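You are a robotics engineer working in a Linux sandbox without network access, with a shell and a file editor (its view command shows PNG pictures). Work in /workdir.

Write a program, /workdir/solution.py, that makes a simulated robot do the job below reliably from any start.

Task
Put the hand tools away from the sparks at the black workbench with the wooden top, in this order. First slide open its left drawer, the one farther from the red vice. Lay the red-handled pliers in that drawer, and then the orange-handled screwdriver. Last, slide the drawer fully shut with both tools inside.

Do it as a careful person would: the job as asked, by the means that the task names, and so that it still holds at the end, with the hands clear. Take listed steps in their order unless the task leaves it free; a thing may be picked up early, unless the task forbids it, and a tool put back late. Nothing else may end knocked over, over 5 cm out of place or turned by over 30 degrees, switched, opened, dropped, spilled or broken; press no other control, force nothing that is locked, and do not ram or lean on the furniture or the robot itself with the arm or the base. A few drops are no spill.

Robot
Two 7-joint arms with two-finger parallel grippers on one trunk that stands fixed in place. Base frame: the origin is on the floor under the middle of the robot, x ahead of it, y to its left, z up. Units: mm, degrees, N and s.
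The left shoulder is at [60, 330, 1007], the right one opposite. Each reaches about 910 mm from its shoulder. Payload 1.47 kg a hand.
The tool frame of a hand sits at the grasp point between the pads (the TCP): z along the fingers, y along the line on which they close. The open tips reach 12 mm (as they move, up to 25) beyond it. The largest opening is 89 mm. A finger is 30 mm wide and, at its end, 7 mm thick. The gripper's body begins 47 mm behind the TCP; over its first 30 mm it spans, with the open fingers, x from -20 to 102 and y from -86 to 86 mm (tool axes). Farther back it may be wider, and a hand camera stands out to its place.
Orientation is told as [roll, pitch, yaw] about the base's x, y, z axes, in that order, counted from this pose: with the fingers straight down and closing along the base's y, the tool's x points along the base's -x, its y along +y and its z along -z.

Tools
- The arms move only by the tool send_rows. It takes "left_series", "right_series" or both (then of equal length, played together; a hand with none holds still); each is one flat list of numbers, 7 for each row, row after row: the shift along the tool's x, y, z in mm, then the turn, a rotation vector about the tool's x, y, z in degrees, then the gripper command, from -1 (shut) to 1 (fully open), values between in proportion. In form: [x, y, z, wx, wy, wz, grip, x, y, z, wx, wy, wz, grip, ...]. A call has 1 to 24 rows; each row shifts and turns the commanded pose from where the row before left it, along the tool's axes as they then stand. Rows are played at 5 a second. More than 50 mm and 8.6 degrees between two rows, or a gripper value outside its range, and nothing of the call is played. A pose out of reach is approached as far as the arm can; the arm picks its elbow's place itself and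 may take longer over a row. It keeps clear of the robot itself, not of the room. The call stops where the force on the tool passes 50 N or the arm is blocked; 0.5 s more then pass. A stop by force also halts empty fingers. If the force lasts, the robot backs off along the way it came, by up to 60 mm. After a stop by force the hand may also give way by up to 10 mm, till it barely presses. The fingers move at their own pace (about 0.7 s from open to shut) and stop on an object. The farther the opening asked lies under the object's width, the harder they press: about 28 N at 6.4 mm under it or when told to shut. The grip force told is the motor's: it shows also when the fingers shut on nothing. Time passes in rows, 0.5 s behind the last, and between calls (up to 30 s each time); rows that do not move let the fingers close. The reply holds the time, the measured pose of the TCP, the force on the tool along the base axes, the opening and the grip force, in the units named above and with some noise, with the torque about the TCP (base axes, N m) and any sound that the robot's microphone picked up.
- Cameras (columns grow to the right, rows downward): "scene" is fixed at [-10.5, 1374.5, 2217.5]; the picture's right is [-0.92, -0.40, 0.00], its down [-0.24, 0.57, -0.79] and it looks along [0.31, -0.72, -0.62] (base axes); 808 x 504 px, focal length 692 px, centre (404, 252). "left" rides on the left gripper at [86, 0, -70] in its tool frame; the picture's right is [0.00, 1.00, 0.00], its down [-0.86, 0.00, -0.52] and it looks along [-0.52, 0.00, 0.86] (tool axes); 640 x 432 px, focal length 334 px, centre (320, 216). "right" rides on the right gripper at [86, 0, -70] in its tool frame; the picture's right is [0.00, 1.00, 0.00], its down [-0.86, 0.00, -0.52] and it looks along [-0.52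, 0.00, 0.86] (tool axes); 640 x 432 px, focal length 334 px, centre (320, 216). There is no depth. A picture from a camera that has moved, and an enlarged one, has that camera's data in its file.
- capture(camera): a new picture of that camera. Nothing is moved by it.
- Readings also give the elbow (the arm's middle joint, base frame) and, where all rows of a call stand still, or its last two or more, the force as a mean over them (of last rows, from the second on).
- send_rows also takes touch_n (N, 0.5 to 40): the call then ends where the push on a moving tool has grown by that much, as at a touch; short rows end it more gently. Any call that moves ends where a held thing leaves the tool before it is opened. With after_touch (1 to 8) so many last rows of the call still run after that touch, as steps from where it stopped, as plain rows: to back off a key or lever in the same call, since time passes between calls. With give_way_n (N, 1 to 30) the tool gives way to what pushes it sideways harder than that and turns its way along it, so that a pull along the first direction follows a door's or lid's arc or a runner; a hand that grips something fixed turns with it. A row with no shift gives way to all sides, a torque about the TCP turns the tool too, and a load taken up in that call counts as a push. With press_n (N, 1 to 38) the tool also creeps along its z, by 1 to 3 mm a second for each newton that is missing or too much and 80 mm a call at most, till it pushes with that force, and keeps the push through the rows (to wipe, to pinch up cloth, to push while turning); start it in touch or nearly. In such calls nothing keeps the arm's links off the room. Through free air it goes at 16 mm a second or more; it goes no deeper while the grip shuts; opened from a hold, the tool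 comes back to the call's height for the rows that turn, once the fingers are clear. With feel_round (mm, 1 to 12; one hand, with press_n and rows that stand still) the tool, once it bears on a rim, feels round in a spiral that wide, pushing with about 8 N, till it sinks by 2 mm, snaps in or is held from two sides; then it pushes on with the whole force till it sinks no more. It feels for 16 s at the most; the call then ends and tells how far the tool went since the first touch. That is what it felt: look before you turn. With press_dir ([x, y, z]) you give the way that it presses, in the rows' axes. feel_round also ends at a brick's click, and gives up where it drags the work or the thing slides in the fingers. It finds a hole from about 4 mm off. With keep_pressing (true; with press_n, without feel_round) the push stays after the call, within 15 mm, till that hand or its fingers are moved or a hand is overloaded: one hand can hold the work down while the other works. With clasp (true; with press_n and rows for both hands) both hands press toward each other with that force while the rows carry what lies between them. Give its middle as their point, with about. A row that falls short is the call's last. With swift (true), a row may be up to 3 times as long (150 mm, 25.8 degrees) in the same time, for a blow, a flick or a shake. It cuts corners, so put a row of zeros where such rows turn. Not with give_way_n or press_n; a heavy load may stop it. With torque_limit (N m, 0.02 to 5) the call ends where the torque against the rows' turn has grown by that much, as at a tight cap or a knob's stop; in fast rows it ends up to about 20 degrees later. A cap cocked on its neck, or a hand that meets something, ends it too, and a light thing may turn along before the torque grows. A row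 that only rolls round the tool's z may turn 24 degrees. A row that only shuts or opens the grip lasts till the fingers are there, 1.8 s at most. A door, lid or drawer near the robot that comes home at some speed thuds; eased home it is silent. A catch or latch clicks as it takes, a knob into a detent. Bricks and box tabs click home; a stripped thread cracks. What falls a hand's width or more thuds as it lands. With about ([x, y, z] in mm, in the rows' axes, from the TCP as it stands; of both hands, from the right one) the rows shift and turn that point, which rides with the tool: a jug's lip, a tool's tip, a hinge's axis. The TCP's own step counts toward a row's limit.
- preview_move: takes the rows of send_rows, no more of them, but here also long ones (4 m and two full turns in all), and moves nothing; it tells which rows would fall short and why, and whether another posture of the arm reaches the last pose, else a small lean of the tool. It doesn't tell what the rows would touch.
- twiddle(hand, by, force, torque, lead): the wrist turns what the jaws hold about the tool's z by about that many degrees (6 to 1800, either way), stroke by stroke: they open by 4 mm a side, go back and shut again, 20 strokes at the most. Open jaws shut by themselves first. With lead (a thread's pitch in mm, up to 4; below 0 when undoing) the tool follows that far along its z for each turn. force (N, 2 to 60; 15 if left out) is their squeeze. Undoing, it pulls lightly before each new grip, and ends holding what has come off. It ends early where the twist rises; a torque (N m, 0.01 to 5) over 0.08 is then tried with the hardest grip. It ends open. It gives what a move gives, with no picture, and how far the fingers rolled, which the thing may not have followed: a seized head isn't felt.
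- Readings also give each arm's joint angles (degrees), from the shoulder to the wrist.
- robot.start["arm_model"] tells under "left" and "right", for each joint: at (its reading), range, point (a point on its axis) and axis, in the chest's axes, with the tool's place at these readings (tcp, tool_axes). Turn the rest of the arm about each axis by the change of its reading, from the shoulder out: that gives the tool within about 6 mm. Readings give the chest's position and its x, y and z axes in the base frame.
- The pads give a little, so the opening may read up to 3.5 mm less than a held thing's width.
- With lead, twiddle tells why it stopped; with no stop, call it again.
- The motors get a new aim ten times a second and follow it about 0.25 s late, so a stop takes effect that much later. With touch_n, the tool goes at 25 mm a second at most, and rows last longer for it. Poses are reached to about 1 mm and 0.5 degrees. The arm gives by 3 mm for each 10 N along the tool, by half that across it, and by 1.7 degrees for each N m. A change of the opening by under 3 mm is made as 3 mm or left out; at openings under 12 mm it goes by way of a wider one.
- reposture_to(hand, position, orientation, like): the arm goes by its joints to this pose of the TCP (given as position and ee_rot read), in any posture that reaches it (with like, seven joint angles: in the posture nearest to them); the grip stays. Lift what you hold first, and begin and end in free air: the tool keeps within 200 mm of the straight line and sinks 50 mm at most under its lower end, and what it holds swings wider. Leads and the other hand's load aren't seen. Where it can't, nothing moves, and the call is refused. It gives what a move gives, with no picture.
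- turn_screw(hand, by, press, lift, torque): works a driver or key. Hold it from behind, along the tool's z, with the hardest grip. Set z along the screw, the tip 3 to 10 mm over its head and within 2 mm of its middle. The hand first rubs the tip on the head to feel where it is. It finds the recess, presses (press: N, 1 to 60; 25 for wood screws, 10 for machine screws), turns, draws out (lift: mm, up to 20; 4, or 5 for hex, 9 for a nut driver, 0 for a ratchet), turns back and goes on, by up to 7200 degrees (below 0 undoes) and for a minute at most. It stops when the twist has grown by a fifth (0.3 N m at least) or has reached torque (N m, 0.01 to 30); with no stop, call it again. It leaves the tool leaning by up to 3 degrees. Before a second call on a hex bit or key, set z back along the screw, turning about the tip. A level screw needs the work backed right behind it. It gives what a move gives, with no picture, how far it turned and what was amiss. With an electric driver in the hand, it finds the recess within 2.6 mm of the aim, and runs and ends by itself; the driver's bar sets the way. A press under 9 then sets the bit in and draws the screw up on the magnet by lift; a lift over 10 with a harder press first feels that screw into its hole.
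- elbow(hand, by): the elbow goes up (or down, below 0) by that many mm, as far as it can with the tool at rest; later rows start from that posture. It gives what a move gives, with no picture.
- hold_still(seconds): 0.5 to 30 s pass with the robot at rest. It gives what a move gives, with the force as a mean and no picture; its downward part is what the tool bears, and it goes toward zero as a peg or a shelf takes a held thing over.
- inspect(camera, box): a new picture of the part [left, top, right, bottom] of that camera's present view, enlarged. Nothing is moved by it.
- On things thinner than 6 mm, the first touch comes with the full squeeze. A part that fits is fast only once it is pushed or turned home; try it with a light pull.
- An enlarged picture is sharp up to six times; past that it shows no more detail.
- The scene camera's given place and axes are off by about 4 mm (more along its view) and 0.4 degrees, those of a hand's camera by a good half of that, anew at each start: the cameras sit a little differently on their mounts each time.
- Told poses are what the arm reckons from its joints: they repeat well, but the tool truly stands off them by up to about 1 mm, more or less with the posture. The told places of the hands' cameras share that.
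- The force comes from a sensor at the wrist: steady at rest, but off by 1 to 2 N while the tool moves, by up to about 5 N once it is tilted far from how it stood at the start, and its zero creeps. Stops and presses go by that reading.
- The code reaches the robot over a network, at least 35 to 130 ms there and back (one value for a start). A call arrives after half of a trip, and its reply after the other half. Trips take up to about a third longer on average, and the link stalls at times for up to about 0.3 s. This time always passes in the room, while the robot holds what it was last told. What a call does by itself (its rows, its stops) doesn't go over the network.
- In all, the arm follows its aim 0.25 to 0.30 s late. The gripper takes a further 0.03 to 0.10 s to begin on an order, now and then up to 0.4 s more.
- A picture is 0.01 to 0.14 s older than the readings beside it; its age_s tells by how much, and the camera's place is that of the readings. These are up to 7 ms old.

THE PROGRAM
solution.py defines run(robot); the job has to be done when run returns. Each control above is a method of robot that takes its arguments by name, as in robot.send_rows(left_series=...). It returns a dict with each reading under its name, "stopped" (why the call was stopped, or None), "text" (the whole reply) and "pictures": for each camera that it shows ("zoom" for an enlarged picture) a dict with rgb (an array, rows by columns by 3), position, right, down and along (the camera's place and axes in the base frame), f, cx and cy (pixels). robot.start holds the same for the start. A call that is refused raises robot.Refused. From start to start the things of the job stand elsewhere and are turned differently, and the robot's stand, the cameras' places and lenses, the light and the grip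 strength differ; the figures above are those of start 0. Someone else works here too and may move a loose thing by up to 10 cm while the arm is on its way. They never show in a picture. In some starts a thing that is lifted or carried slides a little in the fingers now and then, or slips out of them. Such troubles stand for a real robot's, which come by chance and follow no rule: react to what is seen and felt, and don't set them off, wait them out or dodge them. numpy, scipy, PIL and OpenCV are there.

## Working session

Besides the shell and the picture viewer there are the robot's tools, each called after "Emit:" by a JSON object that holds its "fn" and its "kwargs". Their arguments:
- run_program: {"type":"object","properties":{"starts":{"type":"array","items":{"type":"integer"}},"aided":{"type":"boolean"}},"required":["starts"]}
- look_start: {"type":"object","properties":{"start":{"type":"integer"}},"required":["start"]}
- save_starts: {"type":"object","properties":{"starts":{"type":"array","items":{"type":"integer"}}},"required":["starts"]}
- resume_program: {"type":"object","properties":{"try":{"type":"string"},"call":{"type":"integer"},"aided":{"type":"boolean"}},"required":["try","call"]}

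Start 0 reads:
time_s: 0.0
left_position: [348.2, 179.3, 1151.6]
left_ee_rot: [0.1, 0.1, 0.0]
left_force: [0.0, 0.0, 0.0]
left_ft_torque: [0.0, 0.0, 0.0]
left_opening: 88.8
left_grip_force: 0.1
left_joint angles: [55.0, -28.8, -18.5, 111.7, -8.9, 95.9, -142.3]
left_elbow: [18.0, 420.1, 1288.1]
right_position: [358.1, -158.0, 1184.7]
right_ee_rot: [0.1, 0.0, 0.2]
right_force: [0.0, 0.0, 0.0]
right_ft_torque: [0.0, 0.0, 0.0]
right_opening: 88.8
right_grip_force: 0.0
right_joint angles: [66.0, -24.4, -25.0, 101.6, -10.2, 100.5, -139.0]
right_elbow: [49.0, -409.8, 1294.2]
chest position: [-0.1, 0.1, 1007.0]
chest axes: [[1.0, 0.0, 0.0], [0.0, 1.0, 0.0], [0.0, 0.0, 1.0]]
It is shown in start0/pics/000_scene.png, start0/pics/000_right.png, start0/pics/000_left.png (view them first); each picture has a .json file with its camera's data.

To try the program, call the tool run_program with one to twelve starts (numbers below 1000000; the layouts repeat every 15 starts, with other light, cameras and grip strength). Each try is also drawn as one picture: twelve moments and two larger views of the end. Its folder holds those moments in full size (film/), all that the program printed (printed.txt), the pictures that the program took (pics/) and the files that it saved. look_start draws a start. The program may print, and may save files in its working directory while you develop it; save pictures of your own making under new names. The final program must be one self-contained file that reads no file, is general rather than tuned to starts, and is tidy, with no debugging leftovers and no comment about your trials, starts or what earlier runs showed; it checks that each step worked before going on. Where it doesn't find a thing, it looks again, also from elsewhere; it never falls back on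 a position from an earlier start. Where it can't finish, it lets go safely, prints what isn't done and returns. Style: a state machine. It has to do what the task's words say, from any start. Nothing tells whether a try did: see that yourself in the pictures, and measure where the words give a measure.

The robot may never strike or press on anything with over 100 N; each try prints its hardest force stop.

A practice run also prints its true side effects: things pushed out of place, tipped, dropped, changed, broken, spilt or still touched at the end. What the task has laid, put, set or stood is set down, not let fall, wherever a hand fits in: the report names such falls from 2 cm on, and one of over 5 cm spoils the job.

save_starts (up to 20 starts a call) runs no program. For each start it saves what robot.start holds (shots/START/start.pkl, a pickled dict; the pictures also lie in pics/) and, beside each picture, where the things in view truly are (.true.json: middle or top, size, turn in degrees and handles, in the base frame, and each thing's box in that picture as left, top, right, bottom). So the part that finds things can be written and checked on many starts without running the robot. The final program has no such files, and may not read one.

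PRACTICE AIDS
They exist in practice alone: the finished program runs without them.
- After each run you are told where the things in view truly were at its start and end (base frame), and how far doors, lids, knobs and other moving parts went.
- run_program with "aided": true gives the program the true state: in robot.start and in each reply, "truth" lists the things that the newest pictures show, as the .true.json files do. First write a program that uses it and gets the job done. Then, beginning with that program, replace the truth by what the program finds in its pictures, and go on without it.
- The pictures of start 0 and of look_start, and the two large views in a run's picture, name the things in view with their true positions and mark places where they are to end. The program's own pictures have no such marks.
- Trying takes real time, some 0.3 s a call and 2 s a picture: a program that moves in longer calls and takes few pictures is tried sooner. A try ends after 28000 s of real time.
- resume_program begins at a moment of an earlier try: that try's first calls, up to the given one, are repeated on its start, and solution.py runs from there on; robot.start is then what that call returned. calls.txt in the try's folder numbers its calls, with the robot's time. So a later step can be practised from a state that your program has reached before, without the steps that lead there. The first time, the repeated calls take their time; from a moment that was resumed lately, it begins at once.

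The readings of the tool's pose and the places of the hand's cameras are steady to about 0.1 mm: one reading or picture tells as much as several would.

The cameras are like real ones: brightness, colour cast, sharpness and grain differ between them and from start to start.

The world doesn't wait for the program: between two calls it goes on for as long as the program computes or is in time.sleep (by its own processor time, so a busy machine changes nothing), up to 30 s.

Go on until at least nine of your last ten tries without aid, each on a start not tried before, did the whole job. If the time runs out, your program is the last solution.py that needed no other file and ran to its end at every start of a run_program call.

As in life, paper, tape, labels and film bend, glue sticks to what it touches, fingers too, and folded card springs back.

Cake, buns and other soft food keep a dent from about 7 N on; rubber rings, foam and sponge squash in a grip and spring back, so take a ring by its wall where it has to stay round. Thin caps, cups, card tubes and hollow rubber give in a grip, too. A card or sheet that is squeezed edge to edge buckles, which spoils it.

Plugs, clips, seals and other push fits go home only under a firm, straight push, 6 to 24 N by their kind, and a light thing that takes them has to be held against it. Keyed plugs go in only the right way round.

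```bash
cd /workdir; ls -laR . | head -60; cat start0/pics/*.json; nproc; free -g; python3 -c "import cv2, numpy, scipy; print(cv2.__version__, numpy.__version__, scipy.__version__)"
```

```text
.:
total 16
drwxr-xr-x  4 agent agent 4096 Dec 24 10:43 .
drwxr-xr-x 22 root  root  4096 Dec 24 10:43 ..
drwxr-xr-x  2 agent agent 4096 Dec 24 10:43 pics
drwxr-xr-x  3 agent agent 4096 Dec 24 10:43 start0

./pics:
total 8
drwxr-xr-x 2 agent agent 4096 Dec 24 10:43 .
drwxr-xr-x 4 agent agent 4096 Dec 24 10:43 ..

./start0:
total 12
drwxr-xr-x 3 agent agent 4096 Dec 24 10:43 .
drwxr-xr-x 4 agent agent 4096 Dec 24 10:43 ..
drwxr-xr-x 2 agent agent 4096 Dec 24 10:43 pics

./start0/pics:
total 1336
drwxr-xr-x 2 agent agent   4096 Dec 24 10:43 .
drwxr-xr-x 3 agent agent   4096 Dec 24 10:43 ..
-rw-r--r-- 1 agent agent    192 Jan  1  1970 000_left.json
-rw-r--r-- 1 agent agent 324880 Jan  1  1970 000_left.png
-rw-r--r-- 1 agent agent    194 Jan  1  1970 000_right.json
-rw-r--r-- 1 agent agent 364426 Jan  1  1970 000_right.png
-rw-r--r-- 1 agent agent    196 Jan  1  1970 000_scene.json
-rw-r--r-- 1 agent agent 653438 Jan  1  1970 000_scene.png
{"position": [262.6, 179.4, 1222.3], "right": [-0.0005, 1.0, 0.002], "down": [0.8564, -0.0006, 0.5163], "along": [0.5163, 0.002, -0.8564], "f": 334.2, "cx": 320.0, "cy": 216.0, "age_s": 0.029}{"position": [272.8, -158.8, 1256.2], "right": [-0.0029, 1.0, 0.0014], "down": [0.8557, 0.0019, 0.5174], "along": [0.5174, 0.0027, -0.8557], "f": 334.2, "cx": 320.0, "cy": 216.0, "age_s": 0.028}{"position": [-10.5, 1374.5, 2217.5], "right": [-0.918, -0.3965, 0.0], "down": [-0.2445, 0.566, -0.7873], "along": [0.3122, -0.7228, -0.6165], "f": 692.4, "cx": 404.0, "cy": 252.0, "age_s": 0.048}2
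               total        used        free      shared  buff/cache   available
Mem:               3           0           3           0           0           3
Swap:              0           0           0
4.12.0 2.3.5 1.16.1
```

View /workdir/start0/pics/000_scene.png

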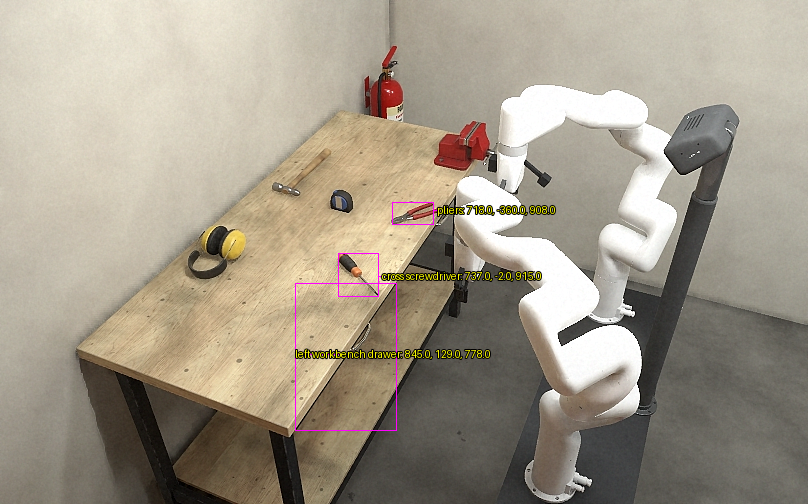

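View /workdir/start0/pics/000_left.png

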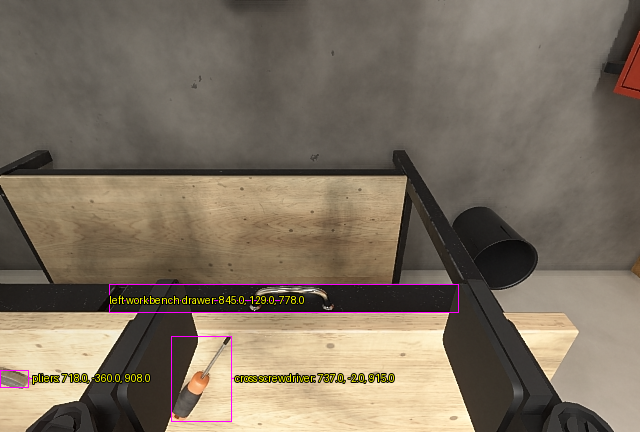

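View /workdir/start0/pics/000_right.png

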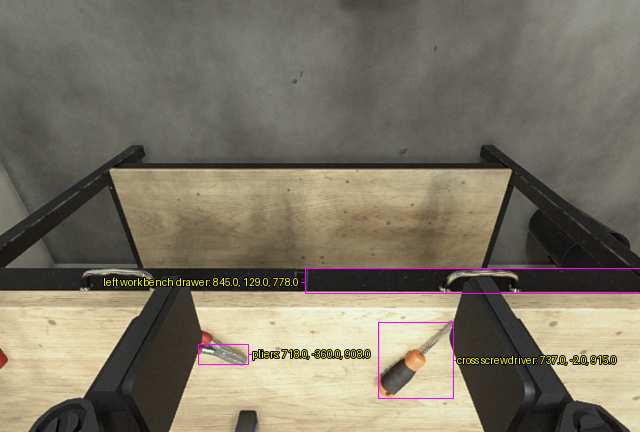

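Emit:
{"fn": "save_starts", "kwargs": {"starts": [0,1,2,3,4,5,6,7,8,9,10,11,12,13,14,15,16,17,18,19]}}

```text
shots/0: start.pkl, pics/000_scene.true.json, pics/000_right.true.json, pics/000_left.true.json
shots/1: start.pkl, pics/000_scene.true.json, pics/000_right.true.json, pics/000_left.true.json
shots/2: start.pkl, pics/000_scene.true.json, pics/000_right.true.json, pics/000_left.true.json
shots/3: start.pkl, pics/000_scene.true.json, pics/000_right.true.json, pics/000_left.true.json
shots/4: start.pkl, pics/000_scene.true.json, pics/000_right.true.json, pics/000_left.true.json
shots/5: start.pkl, pics/000_scene.true.json, pics/000_right.true.json, pics/000_left.true.json
shots/6: start.pkl, pics/000_scene.true.json, pics/000_right.true.json, pics/000_left.true.json
shots/7: start.pkl, pics/000_scene.true.json, pics/000_right.true.json, pics/000_left.true.json
shots/8: start.pkl, pics/000_scene.true.json, pics/000_right.true.json, pics/000_left.true.json
shots/9: start.pkl, pics/000_scene.true.json, pics/000_right.true.json, pics/000_left.true.json
shots/10: start.pkl, pics/000_scene.true.json, pics/000_right.true.json, pics/000_left.true.json
shots/11: start.pkl, pics/000_scene.true.json, pics/000_right.true.json, pics/000_left.true.json
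shots/12: start.pkl, pics/000_scene.true.json, pics/000_right.true.json, pics/000_left.true.json
shots/13: start.pkl, pics/000_scene.true.json, pics/000_right.true.json, pics/000_left.true.json
shots/14: start.pkl, pics/000_scene.true.json, pics/000_right.true.json, pics/000_left.true.json
shots/15: start.pkl, pics/000_scene.true.json, pics/000_right.true.json, pics/000_left.true.json
shots/16: start.pkl, pics/000_scene.true.json, pics/000_right.true.json, pics/000_left.true.json
shots/17: start.pkl, pics/000_scene.true.json, pics/000_right.true.json, pics/000_left.true.json
shots/18: start.pkl, pics/000_scene.true.json, pics/000_right.true.json, pics/000_left.true.json
shots/19: start.pkl, pics/000_scene.true.json, pics/000_right.true.json, pics/000_left.true.json
```

```bash
cd /workdir; ls shots/0 shots/0/pics; cat shots/0/pics/*.true.json; python3 -c "
import pickle
d=pickle.load(open('shots/0/start.pkl','rb'))
for k,v in d.items():
    if k=='pictures':
        for c,p in v.items(): print(c,{a:(b if a!='rgb' else b.shape) for a,b in p.items()})
    else: print(k,repr(v))
"
```

```text
shots/0:
pics
start.pkl

shots/0/pics:
000_left.json
000_left.png
000_left.true.json
000_right.json
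000_right.png
000_right.true.json
000_scene.json
000_scene.png
000_scene.true.json
{"time_s": 0.0, "things": [{"name": "left workbench drawer", "centre": [845.0, 129.0, 778.0], "handles": [[663.0, 129.0, 798.0]], "moves": "slides", "axis": [-1.0, 0.0, 0.0], "now": 0.0, "shut_open": [0.0, 415.0], "box": [109, 284, 458, 312]}, {"name": "pliers", "centre": [718.0, -360.0, 908.0], "size": [173.0, 40.0, 16.0], "yaw": 56.0, "tilt": 1, "foot_top_z": [898.0, 917.0], "handles": [[689.0, -390.0, 907.0]], "box": [0, 370, 28, 387]}, {"name": "cross screwdriver", "centre": [737.0, -2.0, 915.0], "size": [204.0, 34.0, 31.0], "yaw": 149.0, "tilt": 0, "foot_top_z": [900.0, 931.0], "handles": [[785.0, -31.0, 915.0]], "box": [171, 336, 231, 421]}]}{"time_s": 0.0, "things": [{"name": "left workbench drawer", "centre": [845.0, 129.0, 778.0], "handles": [[663.0, 129.0, 798.0]], "moves": "slides", "axis": [-1.0, 0.0, 0.0], "now": 0.0, "shut_open": [0.0, 415.0], "box": [305, 268, 640, 293]}, {"name": "pliers", "centre": [718.0, -360.0, 908.0], "size": [173.0, 40.0, 16.0], "yaw": 56.0, "tilt": 1, "foot_top_z": [898.0, 917.0], "handles": [[689.0, -390.0, 907.0]], "box": [198, 344, 248, 364]}, {"name": "cross screwdriver", "centre": [737.0, -2.0, 915.0], "size": [204.0, 34.0, 31.0], "yaw": 149.0, "tilt": 0, "foot_top_z": [900.0, 931.0], "handles": [[785.0, -31.0, 915.0]], "box": [378, 322, 453, 398]}]}{"time_s": 0.0, "things": [{"name": "left workbench drawer", "centre": [845.0, 129.0, 778.0], "handles": [[663.0, 129.0, 798.0]], "moves": "slides", "axis": [-1.0, 0.0, 0.0], "now": 0.0, "shut_open": [0.0, 415.0], "box": [295, 283, 396, 430]}, {"name": "pliers", "centre": [718.0, -360.0, 908.0], "size": [173.0, 40.0, 16.0], "yaw": 56.0, "tilt": 1, "foot_top_z": [898.0, 917.0], "handles": [[689.0, -390.0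, 907.0]], "box": [392, 202, 433, 224]}, {"name": "cross screwdriver", "centre": [737.0, -2.0, 915.0], "size": [204.0, 34.0, 31.0], "yaw": 149.0, "tilt": 0, "foot_top_z": [900.0, 931.0], "handles": [[785.0, -31.0, 915.0]], "box": [338, 253, 378, 296]}]}stopped None
text 'time_s: 0.0\nleft_position: [348.2, 179.3, 1151.6]\nleft_ee_rot: [0.1, 0.1, 0.0]\nleft_force: [0.0, 0.0, 0.0]\nleft_ft_torque: [0.0, 0.0, 0.0]\nleft_opening: 88.8\nleft_grip_force: 0.1\nleft_joint angles: [55.0, -28.8, -18.5, 111.7, -8.9, 95.9, -142.3]\nleft_elbow: [18.0, 420.1, 1288.1]\nright_position: [358.1, -158.0, 1184.7]\nright_ee_rot: [0.1, 0.0, 0.2]\nright_force: [0.0, 0.0, 0.0]\nright_ft_torque: [0.0, 0.0, 0.0]\nright_opening: 88.8\nright_grip_force: 0.0\nright_joint angles: [66.0, -24.4, -25.0, 101.6, -10.2, 100.5, -139.0]\nright_elbow: [49.0, -409.8, 1294.2]\nchest position: [-0.1, 0.1, 1007.0]\nchest axes: [[1.0, 0.0, 0.0], [0.0, 1.0, 0.0], [0.0, 0.0, 1.0]]'
time_s 0.0
left_position [348.2, 179.3, 1151.6]
left_ee_rot [0.1, 0.1, 0.0]
left_force [0.0, 0.0, 0.0]
left_ft_torque [0.0, 0.0, 0.0]
left_opening 88.8
left_grip_force 0.1
left_joint angles [55.0, -28.8, -18.5, 111.7, -8.9, 95.9, -142.3]
left_elbow [18.0, 420.1, 1288.1]
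right_position [358.1, -158.0, 1184.7]
right_ee_rot [0.1, 0.0, 0.2]
right_force [0.0, 0.0, 0.0]
right_ft_torque [0.0, 0.0, 0.0]
right_opening 88.8
right_grip_force 0.0
right_joint angles [66.0, -24.4, -25.0, 101.6, -10.2, 100.5, -139.0]
right_elbow [49.0, -409.8, 1294.2]
chest position [-0.1, 0.1, 1007.0]
chest axes [[1.0, 0.0, 0.0], [0.0, 1.0, 0.0], [0.0, 0.0, 1.0]]
scene {'position': array([ -10.5, 1374.5, 2217.5]), 'right': array([-0.918 , -0.3965,  0.    ]), 'down': array([-0.2445,  0.566 , -0.7873]), 'along': array([ 0.3122, -0.7228, -0.6165]), 'f': 692.4, 'cx': 404.0, 'cy': 252.0, 'age_s': 0.048, 'rgb': (504, 808, 3)}
right {'position': array([ 272.8, -158.8, 1256.2]), 'right': array([-0.0029,  1.    ,  0.0014]), 'down': array([0.8557, 0.0019, 0.5174]), 'along': array([ 0.5174,  0.0027, -0.8557]), 'f': 334.2, 'cx': 320.0, 'cy': 216.0, 'age_s': 0.028, 'rgb': (432, 640, 3)}
left {'position': array([ 262.6,  179.4, 1222.3]), 'right': array([-5.e-04,  1.e+00,  2.e-03]), 'down': array([ 8.564e-01, -6.000e-04,  5.163e-01]), 'along': array([ 0.5163,  0.002 , -0.8564]), 'f': 334.2, 'cx': 320.0, 'cy': 216.0, 'age_s': 0.029, 'rgb': (432, 640, 3)}
arm_model {'left': {'at': [54.97, -28.83, -18.54, 111.65, -8.88, 95.93, -142.28], 'range': [[-175.0, 175.0], [-116.0, 118.0], [-175.0, 175.0], [-3.0, 181.0], [-175.0, 175.0], [-95.0, 178.0], [-175.0, 175.0]], 'point': [[60.0, 330.0, 0.0], [60.0, 330.0, 0.0], [-21.1, 445.7, 256.7], [17.6, 419.6, 280.7], [288.4, 225.5, 391.7], [288.4, 225.5, 391.7], [348.4, 179.2, 294.5]], 'axis': [[0.0, 0.0, -1.0], [0.8188, 0.574, 0.0], [0.2768, -0.3948, -0.8761], [0.6164, 0.7724, -0.1533], [-0.7873, 0.6081, -0.1016], [0.6113, 0.7914, 0.0002], [0.0013, -0.0013, 1.0]], 'slides': [False, False, False, False, False, False, False], 'tcp': [348.2, 179.3,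 144.8], 'tool_axes': [[-1.0, -0.0006, 0.0013], [-0.0006, 1.0, 0.0013], [-0.0013, 0.0013, -1.0]]}, 'right': {'at': [66.04, -24.38, -24.97, 101.56, -10.18, 100.55, -139.01], 'range': [[-175.0, 175.0], [-116.0, 118.0], [-175.0, 175.0], [-3.0, 181.0], [-175.0, 175.0], [-95.0, 178.0], [-175.0, 175.0]], 'point': [[60.0, -330.0, 0.0], [60.0, -330.0, 0.0], [10.9, -440.5, 266.9], [48.7, -409.9, 286.5], [300.7, -208.0, 424.5], [300.7, -208.0, 424.5], [357.9, -157.8, 327.6]], 'axis': [[0.0, 0.0, 1.0], [-0.9138, 0.4061, 0.0], [-0.1676, -0.3772, 0.9108], [-0.6722, 0.7195, 0.1743], [0.7401, 0.6468, 0.1841], [-0.6582, 0.7529, 0.0006], [0.0004, 0.0011, -1.0]], 'slides': [False, False, False, False, False, False, False], 'tcp': [358.0, -157.7, 177.8], 'tool_axes': [[-1.0, -0.0029, -0.0004], [-0.0029, 1.0, 0.0011], [0.0004, 0.0011, -1.0]]}}
```

```bash
cd /workdir; cat > summ.py <<'E'
import pickle, json, numpy as np
from PIL import Image
for s in range(20):
    d=pickle.load(open(f'shots/{s}/start.pkl','rb'))
    T={}
    for c in ['scene','left','right']:
        for t in json.load(open(f'shots/{s}/pics/000_{c}.true.json'))['things']: T[t['name']]=t
    print(s,'L',d['left_position'],d['left_ee_rot'],'R',d['right_position'],d['right_ee_rot'],'chest',d['chest position'],'cam',d['pictures']['scene']['position'],d['pictures']['scene']['f'], d['pictures']['left']['f'])
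    for n,t in T.items(): print('    ',n,{k:v for k,v in t.items() if k not in('name','box','moves','now')})
for c in ['scene','left','right']:
  for k in range(0,3):
    ims=[pickle.load(open(f'shots/{s}/start.pkl','rb'))['pictures'][c]['rgb'] for s in range(k*6,k*6+6)]
    Image.fromarray(np.vstack([np.hstack(ims[i*2:i*2+2]) for i in range(3)])).save(f'pics/m_{c}_{k}.png')
E
python3 summ.py
```

```text
0 L [348.2, 179.3, 1151.6] [0.1, 0.1, 0.0] R [358.1, -158.0, 1184.7] [0.1, 0.0, 0.2] chest [-0.1, 0.1, 1007.0] cam [ -10.5 1374.5 2217.5] 692.4 334.2
     left workbench drawer {'centre': [845.0, 129.0, 778.0], 'handles': [[663.0, 129.0, 798.0]], 'axis': [-1.0, 0.0, 0.0], 'shut_open': [0.0, 415.0]}
     pliers {'centre': [718.0, -360.0, 908.0], 'size': [173.0, 40.0, 16.0], 'yaw': 56.0, 'tilt': 1, 'foot_top_z': [898.0, 917.0], 'handles': [[689.0, -390.0, 907.0]]}
     cross screwdriver {'centre': [737.0, -2.0, 915.0], 'size': [204.0, 34.0, 31.0], 'yaw': 149.0, 'tilt': 0, 'foot_top_z': [900.0, 931.0], 'handles': [[785.0, -31.0, 915.0]]}
1 L [347.5, 180.8, 1128.3] [0.0, 0.0, 0.0] R [372.3, -121.5, 1175.2] [0.0, 0.0, 0.0] chest [-0.0, -0.1, 1006.9] cam [ 109.5 -855.9 1640.4] 692.4 334.2
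     left workbench drawer {'centre': [845.0, 179.0, 778.0], 'handles': [[663.0, 179.0, 798.0]], 'axis': [-1.0, 0.0, 0.0], 'shut_open': [0.0, 415.0]}
     pliers {'centre': [676.0, -339.0, 908.0], 'size': [173.0, 40.0, 16.0], 'yaw': 79.0, 'tilt': 1, 'foot_top_z': [898.0, 917.0], 'handles': [[660.0, -377.0, 907.0]]}
     cross screwdriver {'centre': [719.0, 30.0, 915.0], 'size': [204.0, 34.0, 31.0], 'yaw': -16.0, 'tilt': 0, 'foot_top_z': [900.0, 931.0], 'handles': [[665.0, 46.0, 915.0]]}
2 L [388.5, -50.3, 1087.0] [0.1, -0.1, 0.0] R [355.2, -451.7, 1167.2] [0.1, 0.0, 0.1] chest [0.1, -0.1, 1007.0] cam [ 864.3  435.9 1729.2] 692.4 334.2
     left workbench drawer {'centre': [689.0, -506.0, 778.0], 'handles': [[560.0, -377.0, 798.0]], 'axis': [-0.71, 0.71, 0.0], 'shut_open': [0.0, 415.0]}
     pliers {'centre': [489.0, -667.0, 908.0], 'size': [173.0, 40.0, 16.0], 'yaw': 98.0, 'tilt': 1, 'foot_top_z': [898.0, 917.0], 'handles': [[487.0, -709.0, 907.0]]}
     cross screwdriver {'centre': [723.0, -585.0, 915.0], 'size': [204.0, 34.0, 31.0], 'yaw': 145.0, 'tilt': 0, 'foot_top_z': [900.0, 931.0], 'handles': [[769.0, -617.0, 915.0]]}
     tape measure {'centre': [398.0, -822.0, 933.0], 'size': [72.0, 32.0, 67.0], 'yaw': -45.0, 'tilt': 1, 'foot_top_z': [900.0, 967.0]}
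3 L [316.4, -50.3, 1162.4] [0.1, 0.0, 0.0] R [265.2, -378.9, 1213.3] [0.0, 0.0, 0.0] chest [-0.0, -0.1, 1007.0] cam [ 735.4  460.  1816.3] 692.4 334.2
     left workbench drawer {'centre': [689.0, -436.0, 778.0], 'handles': [[560.0, -307.0, 798.0]], 'axis': [-0.71, 0.71, 0.0], 'shut_open': [0.0, 415.0]}
     pliers {'centre': [671.0, -671.0, 908.0], 'size': [173.0, 40.0, 16.0], 'yaw': -123.0, 'tilt': 1, 'foot_top_z': [898.0, 917.0], 'handles': [[699.0, -642.0, 907.0]]}
     cross screwdriver {'centre': [713.0, -196.0, 915.0], 'size': [204.0, 34.0, 31.0], 'yaw': -113.0, 'tilt': 0, 'foot_top_z': [900.0, 931.0], 'handles': [[735.0, -144.0, 915.0]]}
4 L [319.0, 228.1, 1207.5] [0.0, 0.0, 0.2] R [383.4, -78.7, 1173.3] [0.0, 0.0, 0.0] chest [0.1, -0.1, 1007.0] cam [  99.6 -739.  1638.3] 692.4 334.2
     left workbench drawer {'centre': [645.0, 129.0, 778.0], 'handles': [[463.0, 129.0, 798.0]], 'axis': [-1.0, 0.0, 0.0], 'shut_open': [0.0, 415.0]}
     pliers {'centre': [547.0, -133.0, 908.0], 'size': [173.0, 40.0, 16.0], 'yaw': 172.0, 'tilt': 1, 'foot_top_z': [898.0, 917.0], 'handles': [[586.0, -147.0, 907.0]]}
     cross screwdriver {'centre': [755.0, 69.0, 915.0], 'size': [204.0, 34.0, 31.0], 'yaw': 149.0, 'tilt': 0, 'foot_top_z': [900.0, 931.0], 'handles': [[804.0, 40.0, 915.0]]}
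     tape measure {'centre': [700.0, -181.0, 933.0], 'size': [72.0, 32.0, 67.0], 'yaw': 0.0, 'tilt': 1, 'foot_top_z': [900.0, 967.0]}
5 L [323.1, 221.3, 1214.0] [0.0, 0.1, 0.0] R [387.8, -56.0, 1216.9] [0.0, 0.0, -0.1] chest [-0.1, 0.2, 1006.8] cam [ 314.  -642.8 1761.4] 692.4 334.2
     left workbench drawer {'centre': [845.0, 129.0, 778.0], 'handles': [[663.0, 129.0, 798.0]], 'axis': [-1.0, 0.0, 0.0], 'shut_open': [0.0, 415.0]}
     pliers {'centre': [702.0, -102.0, 908.0], 'size': [173.0, 40.0, 16.0], 'yaw': 123.0, 'tilt': 1, 'foot_top_z': [898.0, 917.0], 'handles': [[717.0, -140.0, 907.0]]}
     cross screwdriver {'centre': [813.0, 319.0, 915.0], 'size': [204.0, 34.0, 31.0], 'yaw': -129.0, 'tilt': 0, 'foot_top_z': [900.0, 931.0], 'handles': [[849.0, 363.0, 915.0]]}
6 L [320.2, -19.4, 1201.6] [0.0, -0.1, 0.2] R [323.5, -400.8, 1208.1] [0.0, -0.1, 0.0] chest [0.2, 0.0, 1007.0] cam [ 942.2  505.6 2144.9] 692.4 334.2
     left workbench drawer {'centre': [760.0, -506.0, 778.0], 'handles': [[631.0, -377.0, 798.0]], 'axis': [-0.71, 0.71, 0.0], 'shut_open': [0.0, 415.0]}
     pliers {'centre': [622.0, -653.0, 908.0], 'size': [173.0, 40.0, 16.0], 'yaw': 164.0, 'tilt': 1, 'foot_top_z': [898.0, 917.0], 'handles': [[658.0, -672.0, 907.0]]}
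     cross screwdriver {'centre': [726.0, -430.0, 915.0], 'size': [204.0, 34.0, 31.0], 'yaw': -129.0, 'tilt': 0, 'foot_top_z': [900.0, 931.0], 'handles': [[761.0, -386.0, 915.0]]}
7 L [320.4, 225.4, 1200.8] [0.1, 0.1, 0.1] R [382.7, -81.5, 1109.6] [0.0, 0.1, 0.0] chest [0.0, -0.0, 1007.1] cam [  78.3  -79.6 2052.9] 554.4 334.2
     left workbench drawer {'centre': [645.0, 129.0, 778.0], 'handles': [[463.0, 129.0, 798.0]], 'axis': [-1.0, 0.0, 0.0], 'shut_open': [0.0, 415.0]}
     pliers {'centre': [873.0, -133.0, 908.0], 'size': [173.0, 40.0, 16.0], 'yaw': -135.0, 'tilt': 1, 'foot_top_z': [898.0, 917.0], 'handles': [[907.0, -110.0, 907.0]]}
     cross screwdriver {'centre': [628.0, 21.0, 915.0], 'size': [204.0, 34.0, 31.0], 'yaw': 166.0, 'tilt': 0, 'foot_top_z': [900.0, 931.0], 'handles': [[683.0, 8.0, 915.0]]}
8 L [319.3, -24.0, 1164.8] [0.0, 0.0, 0.0] R [303.3, -442.0, 1200.7] [0.0, 0.0, 0.0] chest [-0.1, -0.1, 1007.0] cam [ 842.4  632.2 1586.1] 692.4 334.2
     left workbench drawer {'centre': [689.0, -436.0, 778.0], 'handles': [[560.0, -307.0, 798.0]], 'axis': [-0.71, 0.71, 0.0], 'shut_open': [0.0, 415.0]}
     pliers {'centre': [514.0, -584.0, 908.0], 'size': [173.0, 40.0, 16.0], 'yaw': 134.0, 'tilt': 1, 'foot_top_z': [898.0, 917.0], 'handles': [[537.0, -618.0, 907.0]]}
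     cross screwdriver {'centre': [527.0, -439.0, 915.0], 'size': [204.0, 34.0, 31.0], 'yaw': -63.0, 'tilt': 0, 'foot_top_z': [900.0, 931.0], 'handles': [[501.0, -389.0, 915.0]]}
9 L [372.9, 119.3, 1167.3] [0.1, 0.1, 0.1] R [350.4, -174.8, 1178.2] [-0.1, 0.1, 0.0] chest [-0.2, -0.1, 1007.0] cam [ 189.5  619.1 1883.8] 664.9 334.2
     left workbench drawer {'centre': [845.0, 79.0, 778.0], 'handles': [[663.0, 79.0, 798.0]], 'axis': [-1.0, 0.0, 0.0], 'shut_open': [0.0, 415.0]}
     pliers {'centre': [714.0, -400.0, 908.0], 'size': [173.0, 40.0, 16.0], 'yaw': 33.0, 'tilt': 1, 'foot_top_z': [898.0, 917.0], 'handles': [[676.0, -416.0, 907.0]]}
     cross screwdriver {'centre': [732.0, -88.0, 915.0], 'size': [204.0, 34.0, 31.0], 'yaw': 80.0, 'tilt': 0, 'foot_top_z': [900.0, 931.0], 'handles': [[722.0, -144.0, 915.0]]}
10 L [401.1, 230.7, 1168.8] [0.0, 0.0, 0.0] R [382.3, -83.9, 1210.6] [0.0, 0.0, 0.0] chest [-0.1, -0.1, 1007.0] cam [  245.8 -1073.7  2009.2] 692.4 334.2
     left workbench drawer {'centre': [795.0, 129.0, 778.0], 'handles': [[613.0, 129.0, 798.0]], 'axis': [-1.0, 0.0, 0.0], 'shut_open': [0.0, 415.0]}
     pliers {'centre': [669.0, -309.0, 908.0], 'size': [173.0, 40.0, 16.0], 'yaw': 125.0, 'tilt': 1, 'foot_top_z': [898.0, 917.0], 'handles': [[686.0, -346.0, 907.0]]}
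     cross screwdriver {'centre': [765.0, 112.0, 915.0], 'size': [204.0, 34.0, 31.0], 'yaw': -12.0, 'tilt': 0, 'foot_top_z': [900.0, 931.0], 'handles': [[710.0, 124.0, 915.0]]}
11 L [367.8, 134.4, 1192.3] [0.0, 0.0, 0.1] R [352.2, -171.3, 1130.1] [0.0, 0.0, 0.0] chest [-0.0, -0.1, 1007.1] cam [-301.8 -661.3 2222.7] 692.4 334.2
     left workbench drawer {'centre': [645.0, 129.0, 778.0], 'handles': [[463.0, 129.0, 798.0]], 'axis': [-1.0, 0.0, 0.0], 'shut_open': [0.0, 415.0]}
     pliers {'centre': [812.0, -403.0, 908.0], 'size': [173.0, 40.0, 16.0], 'yaw': 117.0, 'tilt': 1, 'foot_top_z': [898.0, 917.0], 'handles': [[824.0, -442.0, 907.0]]}
     cross screwdriver {'centre': [753.0, -121.0, 915.0], 'size': [204.0, 34.0, 31.0], 'yaw': 64.0, 'tilt': 0, 'foot_top_z': [900.0, 931.0], 'handles': [[728.0, -172.0, 915.0]]}
12 L [374.2, 272.8, 1134.5] [0.1, -0.1, 0.1] R [388.5, -50.2, 1201.2] [0.0, 0.0, 0.0] chest [-0.0, -0.1, 1006.9] cam [ 275.5 -745.3 1535.9] 692.4 334.2
     left workbench drawer {'centre': [845.0, 179.0, 778.0], 'handles': [[663.0, 179.0, 798.0]], 'axis': [-1.0, 0.0, 0.0], 'shut_open': [0.0, 415.0]}
     pliers {'centre': [708.0, 56.0, 908.0], 'size': [173.0, 40.0, 16.0], 'yaw': -68.0, 'tilt': 1, 'foot_top_z': [898.0, 917.0], 'handles': [[700.0, 97.0, 907.0]]}
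     cross screwdriver {'centre': [769.0, 325.0, 915.0], 'size': [204.0, 34.0, 31.0], 'yaw': 88.0, 'tilt': 0, 'foot_top_z': [900.0, 931.0], 'handles': [[767.0, 269.0, 915.0]]}
13 L [347.0, 180.2, 1159.5] [0.1, 0.0, -0.3] R [364.1, -145.2, 1175.7] [0.1, -0.1, -0.1] chest [0.1, -0.1, 1007.1] cam [ -39.1 1154.4 1847.3] 692.4 334.2
     left workbench drawer {'centre': [795.0, 129.0, 778.0], 'handles': [[613.0, 129.0, 798.0]], 'axis': [-1.0, 0.0, 0.0], 'shut_open': [0.0, 415.0]}
     pliers {'centre': [677.0, -222.0, 908.0], 'size': [173.0, 40.0, 16.0], 'yaw': 123.0, 'tilt': 1, 'foot_top_z': [898.0, 917.0], 'handles': [[693.0, -260.0, 907.0]]}
     cross screwdriver {'centre': [682.0, -28.0, 915.0], 'size': [204.0, 34.0, 31.0], 'yaw': 149.0, 'tilt': 0, 'foot_top_z': [900.0, 931.0], 'handles': [[731.0, -57.0, 915.0]]}
14 L [362.3, 592.9, 1174.6] [0.0, 0.0, 0.0] R [357.8, -158.5, 1188.7] [0.0, 0.0, 0.0] chest [-0.0, 0.1, 1007.1] cam [ 195.   603.1 1927.7] 611.2 334.2
     left workbench drawer {'centre': [845.0, 129.0, 778.0], 'handles': [[663.0, 129.0, 798.0]], 'axis': [-1.0, 0.0, 0.0], 'shut_open': [0.0, 415.0]}
     pliers {'centre': [775.0, -419.0, 908.0], 'size': [173.0, 40.0, 16.0], 'yaw': 48.0, 'tilt': 1, 'foot_top_z': [898.0, 917.0], 'handles': [[743.0, -444.0, 907.0]]}
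     cross screwdriver {'centre': [749.0, -218.0, 915.0], 'size': [204.0, 34.0, 31.0], 'yaw': -119.0, 'tilt': 0, 'foot_top_z': [900.0, 931.0], 'handles': [[777.0, -169.0, 915.0]]}
15 L [351.9, 170.9, 1164.3] [0.0, 0.0, -0.1] R [360.6, -151.6, 1179.1] [0.1, -0.1, 0.1] chest [0.0, 0.1, 1006.9] cam [ 258.  1078.1 2037.1] 692.4 334.2
     left workbench drawer {'centre': [845.0, 129.0, 778.0], 'handles': [[663.0, 129.0, 798.0]], 'axis': [-1.0, 0.0, 0.0], 'shut_open': [0.0, 415.0]}
     pliers {'centre': [718.0, -360.0, 908.0], 'size': [173.0, 40.0, 16.0], 'yaw': 56.0, 'tilt': 1, 'foot_top_z': [898.0, 917.0], 'handles': [[689.0, -390.0, 907.0]]}
     cross screwdriver {'centre': [737.0, -2.0, 915.0], 'size': [204.0, 34.0, 31.0], 'yaw': 149.0, 'tilt': 0, 'foot_top_z': [900.0, 931.0], 'handles': [[785.0, -31.0, 915.0]]}
16 L [338.5, 197.2, 1176.4] [0.1, -0.1, 0.1] R [373.5, -117.4, 1214.6] [0.0, 0.0, 0.0] chest [0.1, -0.1, 1007.2] cam [ 181.9 -930.8 1585.8] 692.4 334.2
     left workbench drawer {'centre': [845.0, 179.0, 778.0], 'handles': [[663.0, 179.0, 798.0]], 'axis': [-1.0, 0.0, 0.0], 'shut_open': [0.0, 415.0]}
     pliers {'centre': [676.0, -339.0, 908.0], 'size': [173.0, 40.0, 16.0], 'yaw': 79.0, 'tilt': 1, 'foot_top_z': [898.0, 917.0], 'handles': [[660.0, -377.0, 907.0]]}
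     cross screwdriver {'centre': [719.0, 30.0, 915.0], 'size': [204.0, 34.0, 31.0], 'yaw': -16.0, 'tilt': 0, 'foot_top_z': [900.0, 931.0], 'handles': [[665.0, 46.0, 915.0]]}
17 L [387.7, -54.4, 1086.5] [0.0, 0.0, 0.0] R [343.9, -489.9, 1144.8] [-0.1, 0.0, 0.0] chest [0.1, 0.0, 1006.9] cam [ 645.   367.3 1856.9] 692.4 334.2
     left workbench drawer {'centre': [689.0, -506.0, 778.0], 'handles': [[560.0, -377.0, 798.0]], 'axis': [-0.71, 0.71, 0.0], 'shut_open': [0.0, 415.0]}
     pliers {'centre': [489.0, -667.0, 908.0], 'size': [173.0, 40.0, 16.0], 'yaw': 98.0, 'tilt': 1, 'foot_top_z': [898.0, 917.0], 'handles': [[487.0, -709.0, 907.0]]}
     cross screwdriver {'centre': [723.0, -585.0, 915.0], 'size': [204.0, 34.0, 31.0], 'yaw': 145.0, 'tilt': 0, 'foot_top_z': [900.0, 931.0], 'handles': [[769.0, -617.0, 915.0]]}
     tape measure {'centre': [398.0, -822.0, 933.0], 'size': [72.0, 32.0, 67.0], 'yaw': -45.0, 'tilt': 1, 'foot_top_z': [900.0, 967.0]}
18 L [390.8, -11.5, 1113.8] [0.0, 0.2, 0.1] R [362.7, -378.2, 1135.3] [-0.1, -0.1, 0.3] chest [0.1, -0.1, 1007.0] cam [ 969.3  715.3 1989.3] 692.4 334.2
     left workbench drawer {'centre': [689.0, -436.0, 778.0], 'handles': [[560.0, -307.0, 798.0]], 'axis': [-0.71, 0.71, 0.0], 'shut_open': [0.0, 415.0]}
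     pliers {'centre': [671.0, -671.0, 908.0], 'size': [173.0, 40.0, 16.0], 'yaw': -123.0, 'tilt': 1, 'foot_top_z': [898.0, 917.0], 'handles': [[699.0, -641.0, 907.0]]}
     cross screwdriver {'centre': [714.0, -196.0, 915.0], 'size': [204.0, 34.0, 31.0], 'yaw': -113.0, 'tilt': 0, 'foot_top_z': [900.0, 931.0], 'handles': [[736.0, -144.0, 915.0]]}
     tape measure {'centre': [509.0, -693.0, 933.0], 'size': [72.0, 32.0, 67.0], 'yaw': -45.0, 'tilt': 1, 'foot_top_z': [900.0, 967.0]}
19 L [318.7, 227.5, 1180.6] [0.0, 0.0, 0.0] R [317.7, -42.1, 1137.3] [0.0, -0.1, 0.0] chest [-0.0, 0.0, 1007.0] cam [ -40.4  988.5 1566. ] 692.4 334.2
     left workbench drawer {'centre': [645.0, 129.0, 778.0], 'handles': [[463.0, 129.0, 798.0]], 'axis': [-1.0, 0.0, 0.0], 'shut_open': [0.0, 415.0]}
     pliers {'centre': [547.0, -133.0, 908.0], 'size': [173.0, 40.0, 16.0], 'yaw': 172.0, 'tilt': 1, 'foot_top_z': [898.0, 917.0], 'handles': [[586.0, -147.0, 907.0]]}
     cross screwdriver {'centre': [755.0, 69.0, 915.0], 'size': [204.0, 34.0, 31.0], 'yaw': 149.0, 'tilt': 0, 'foot_top_z': [900.0, 931.0], 'handles': [[804.0, 40.0, 915.0]]}
```

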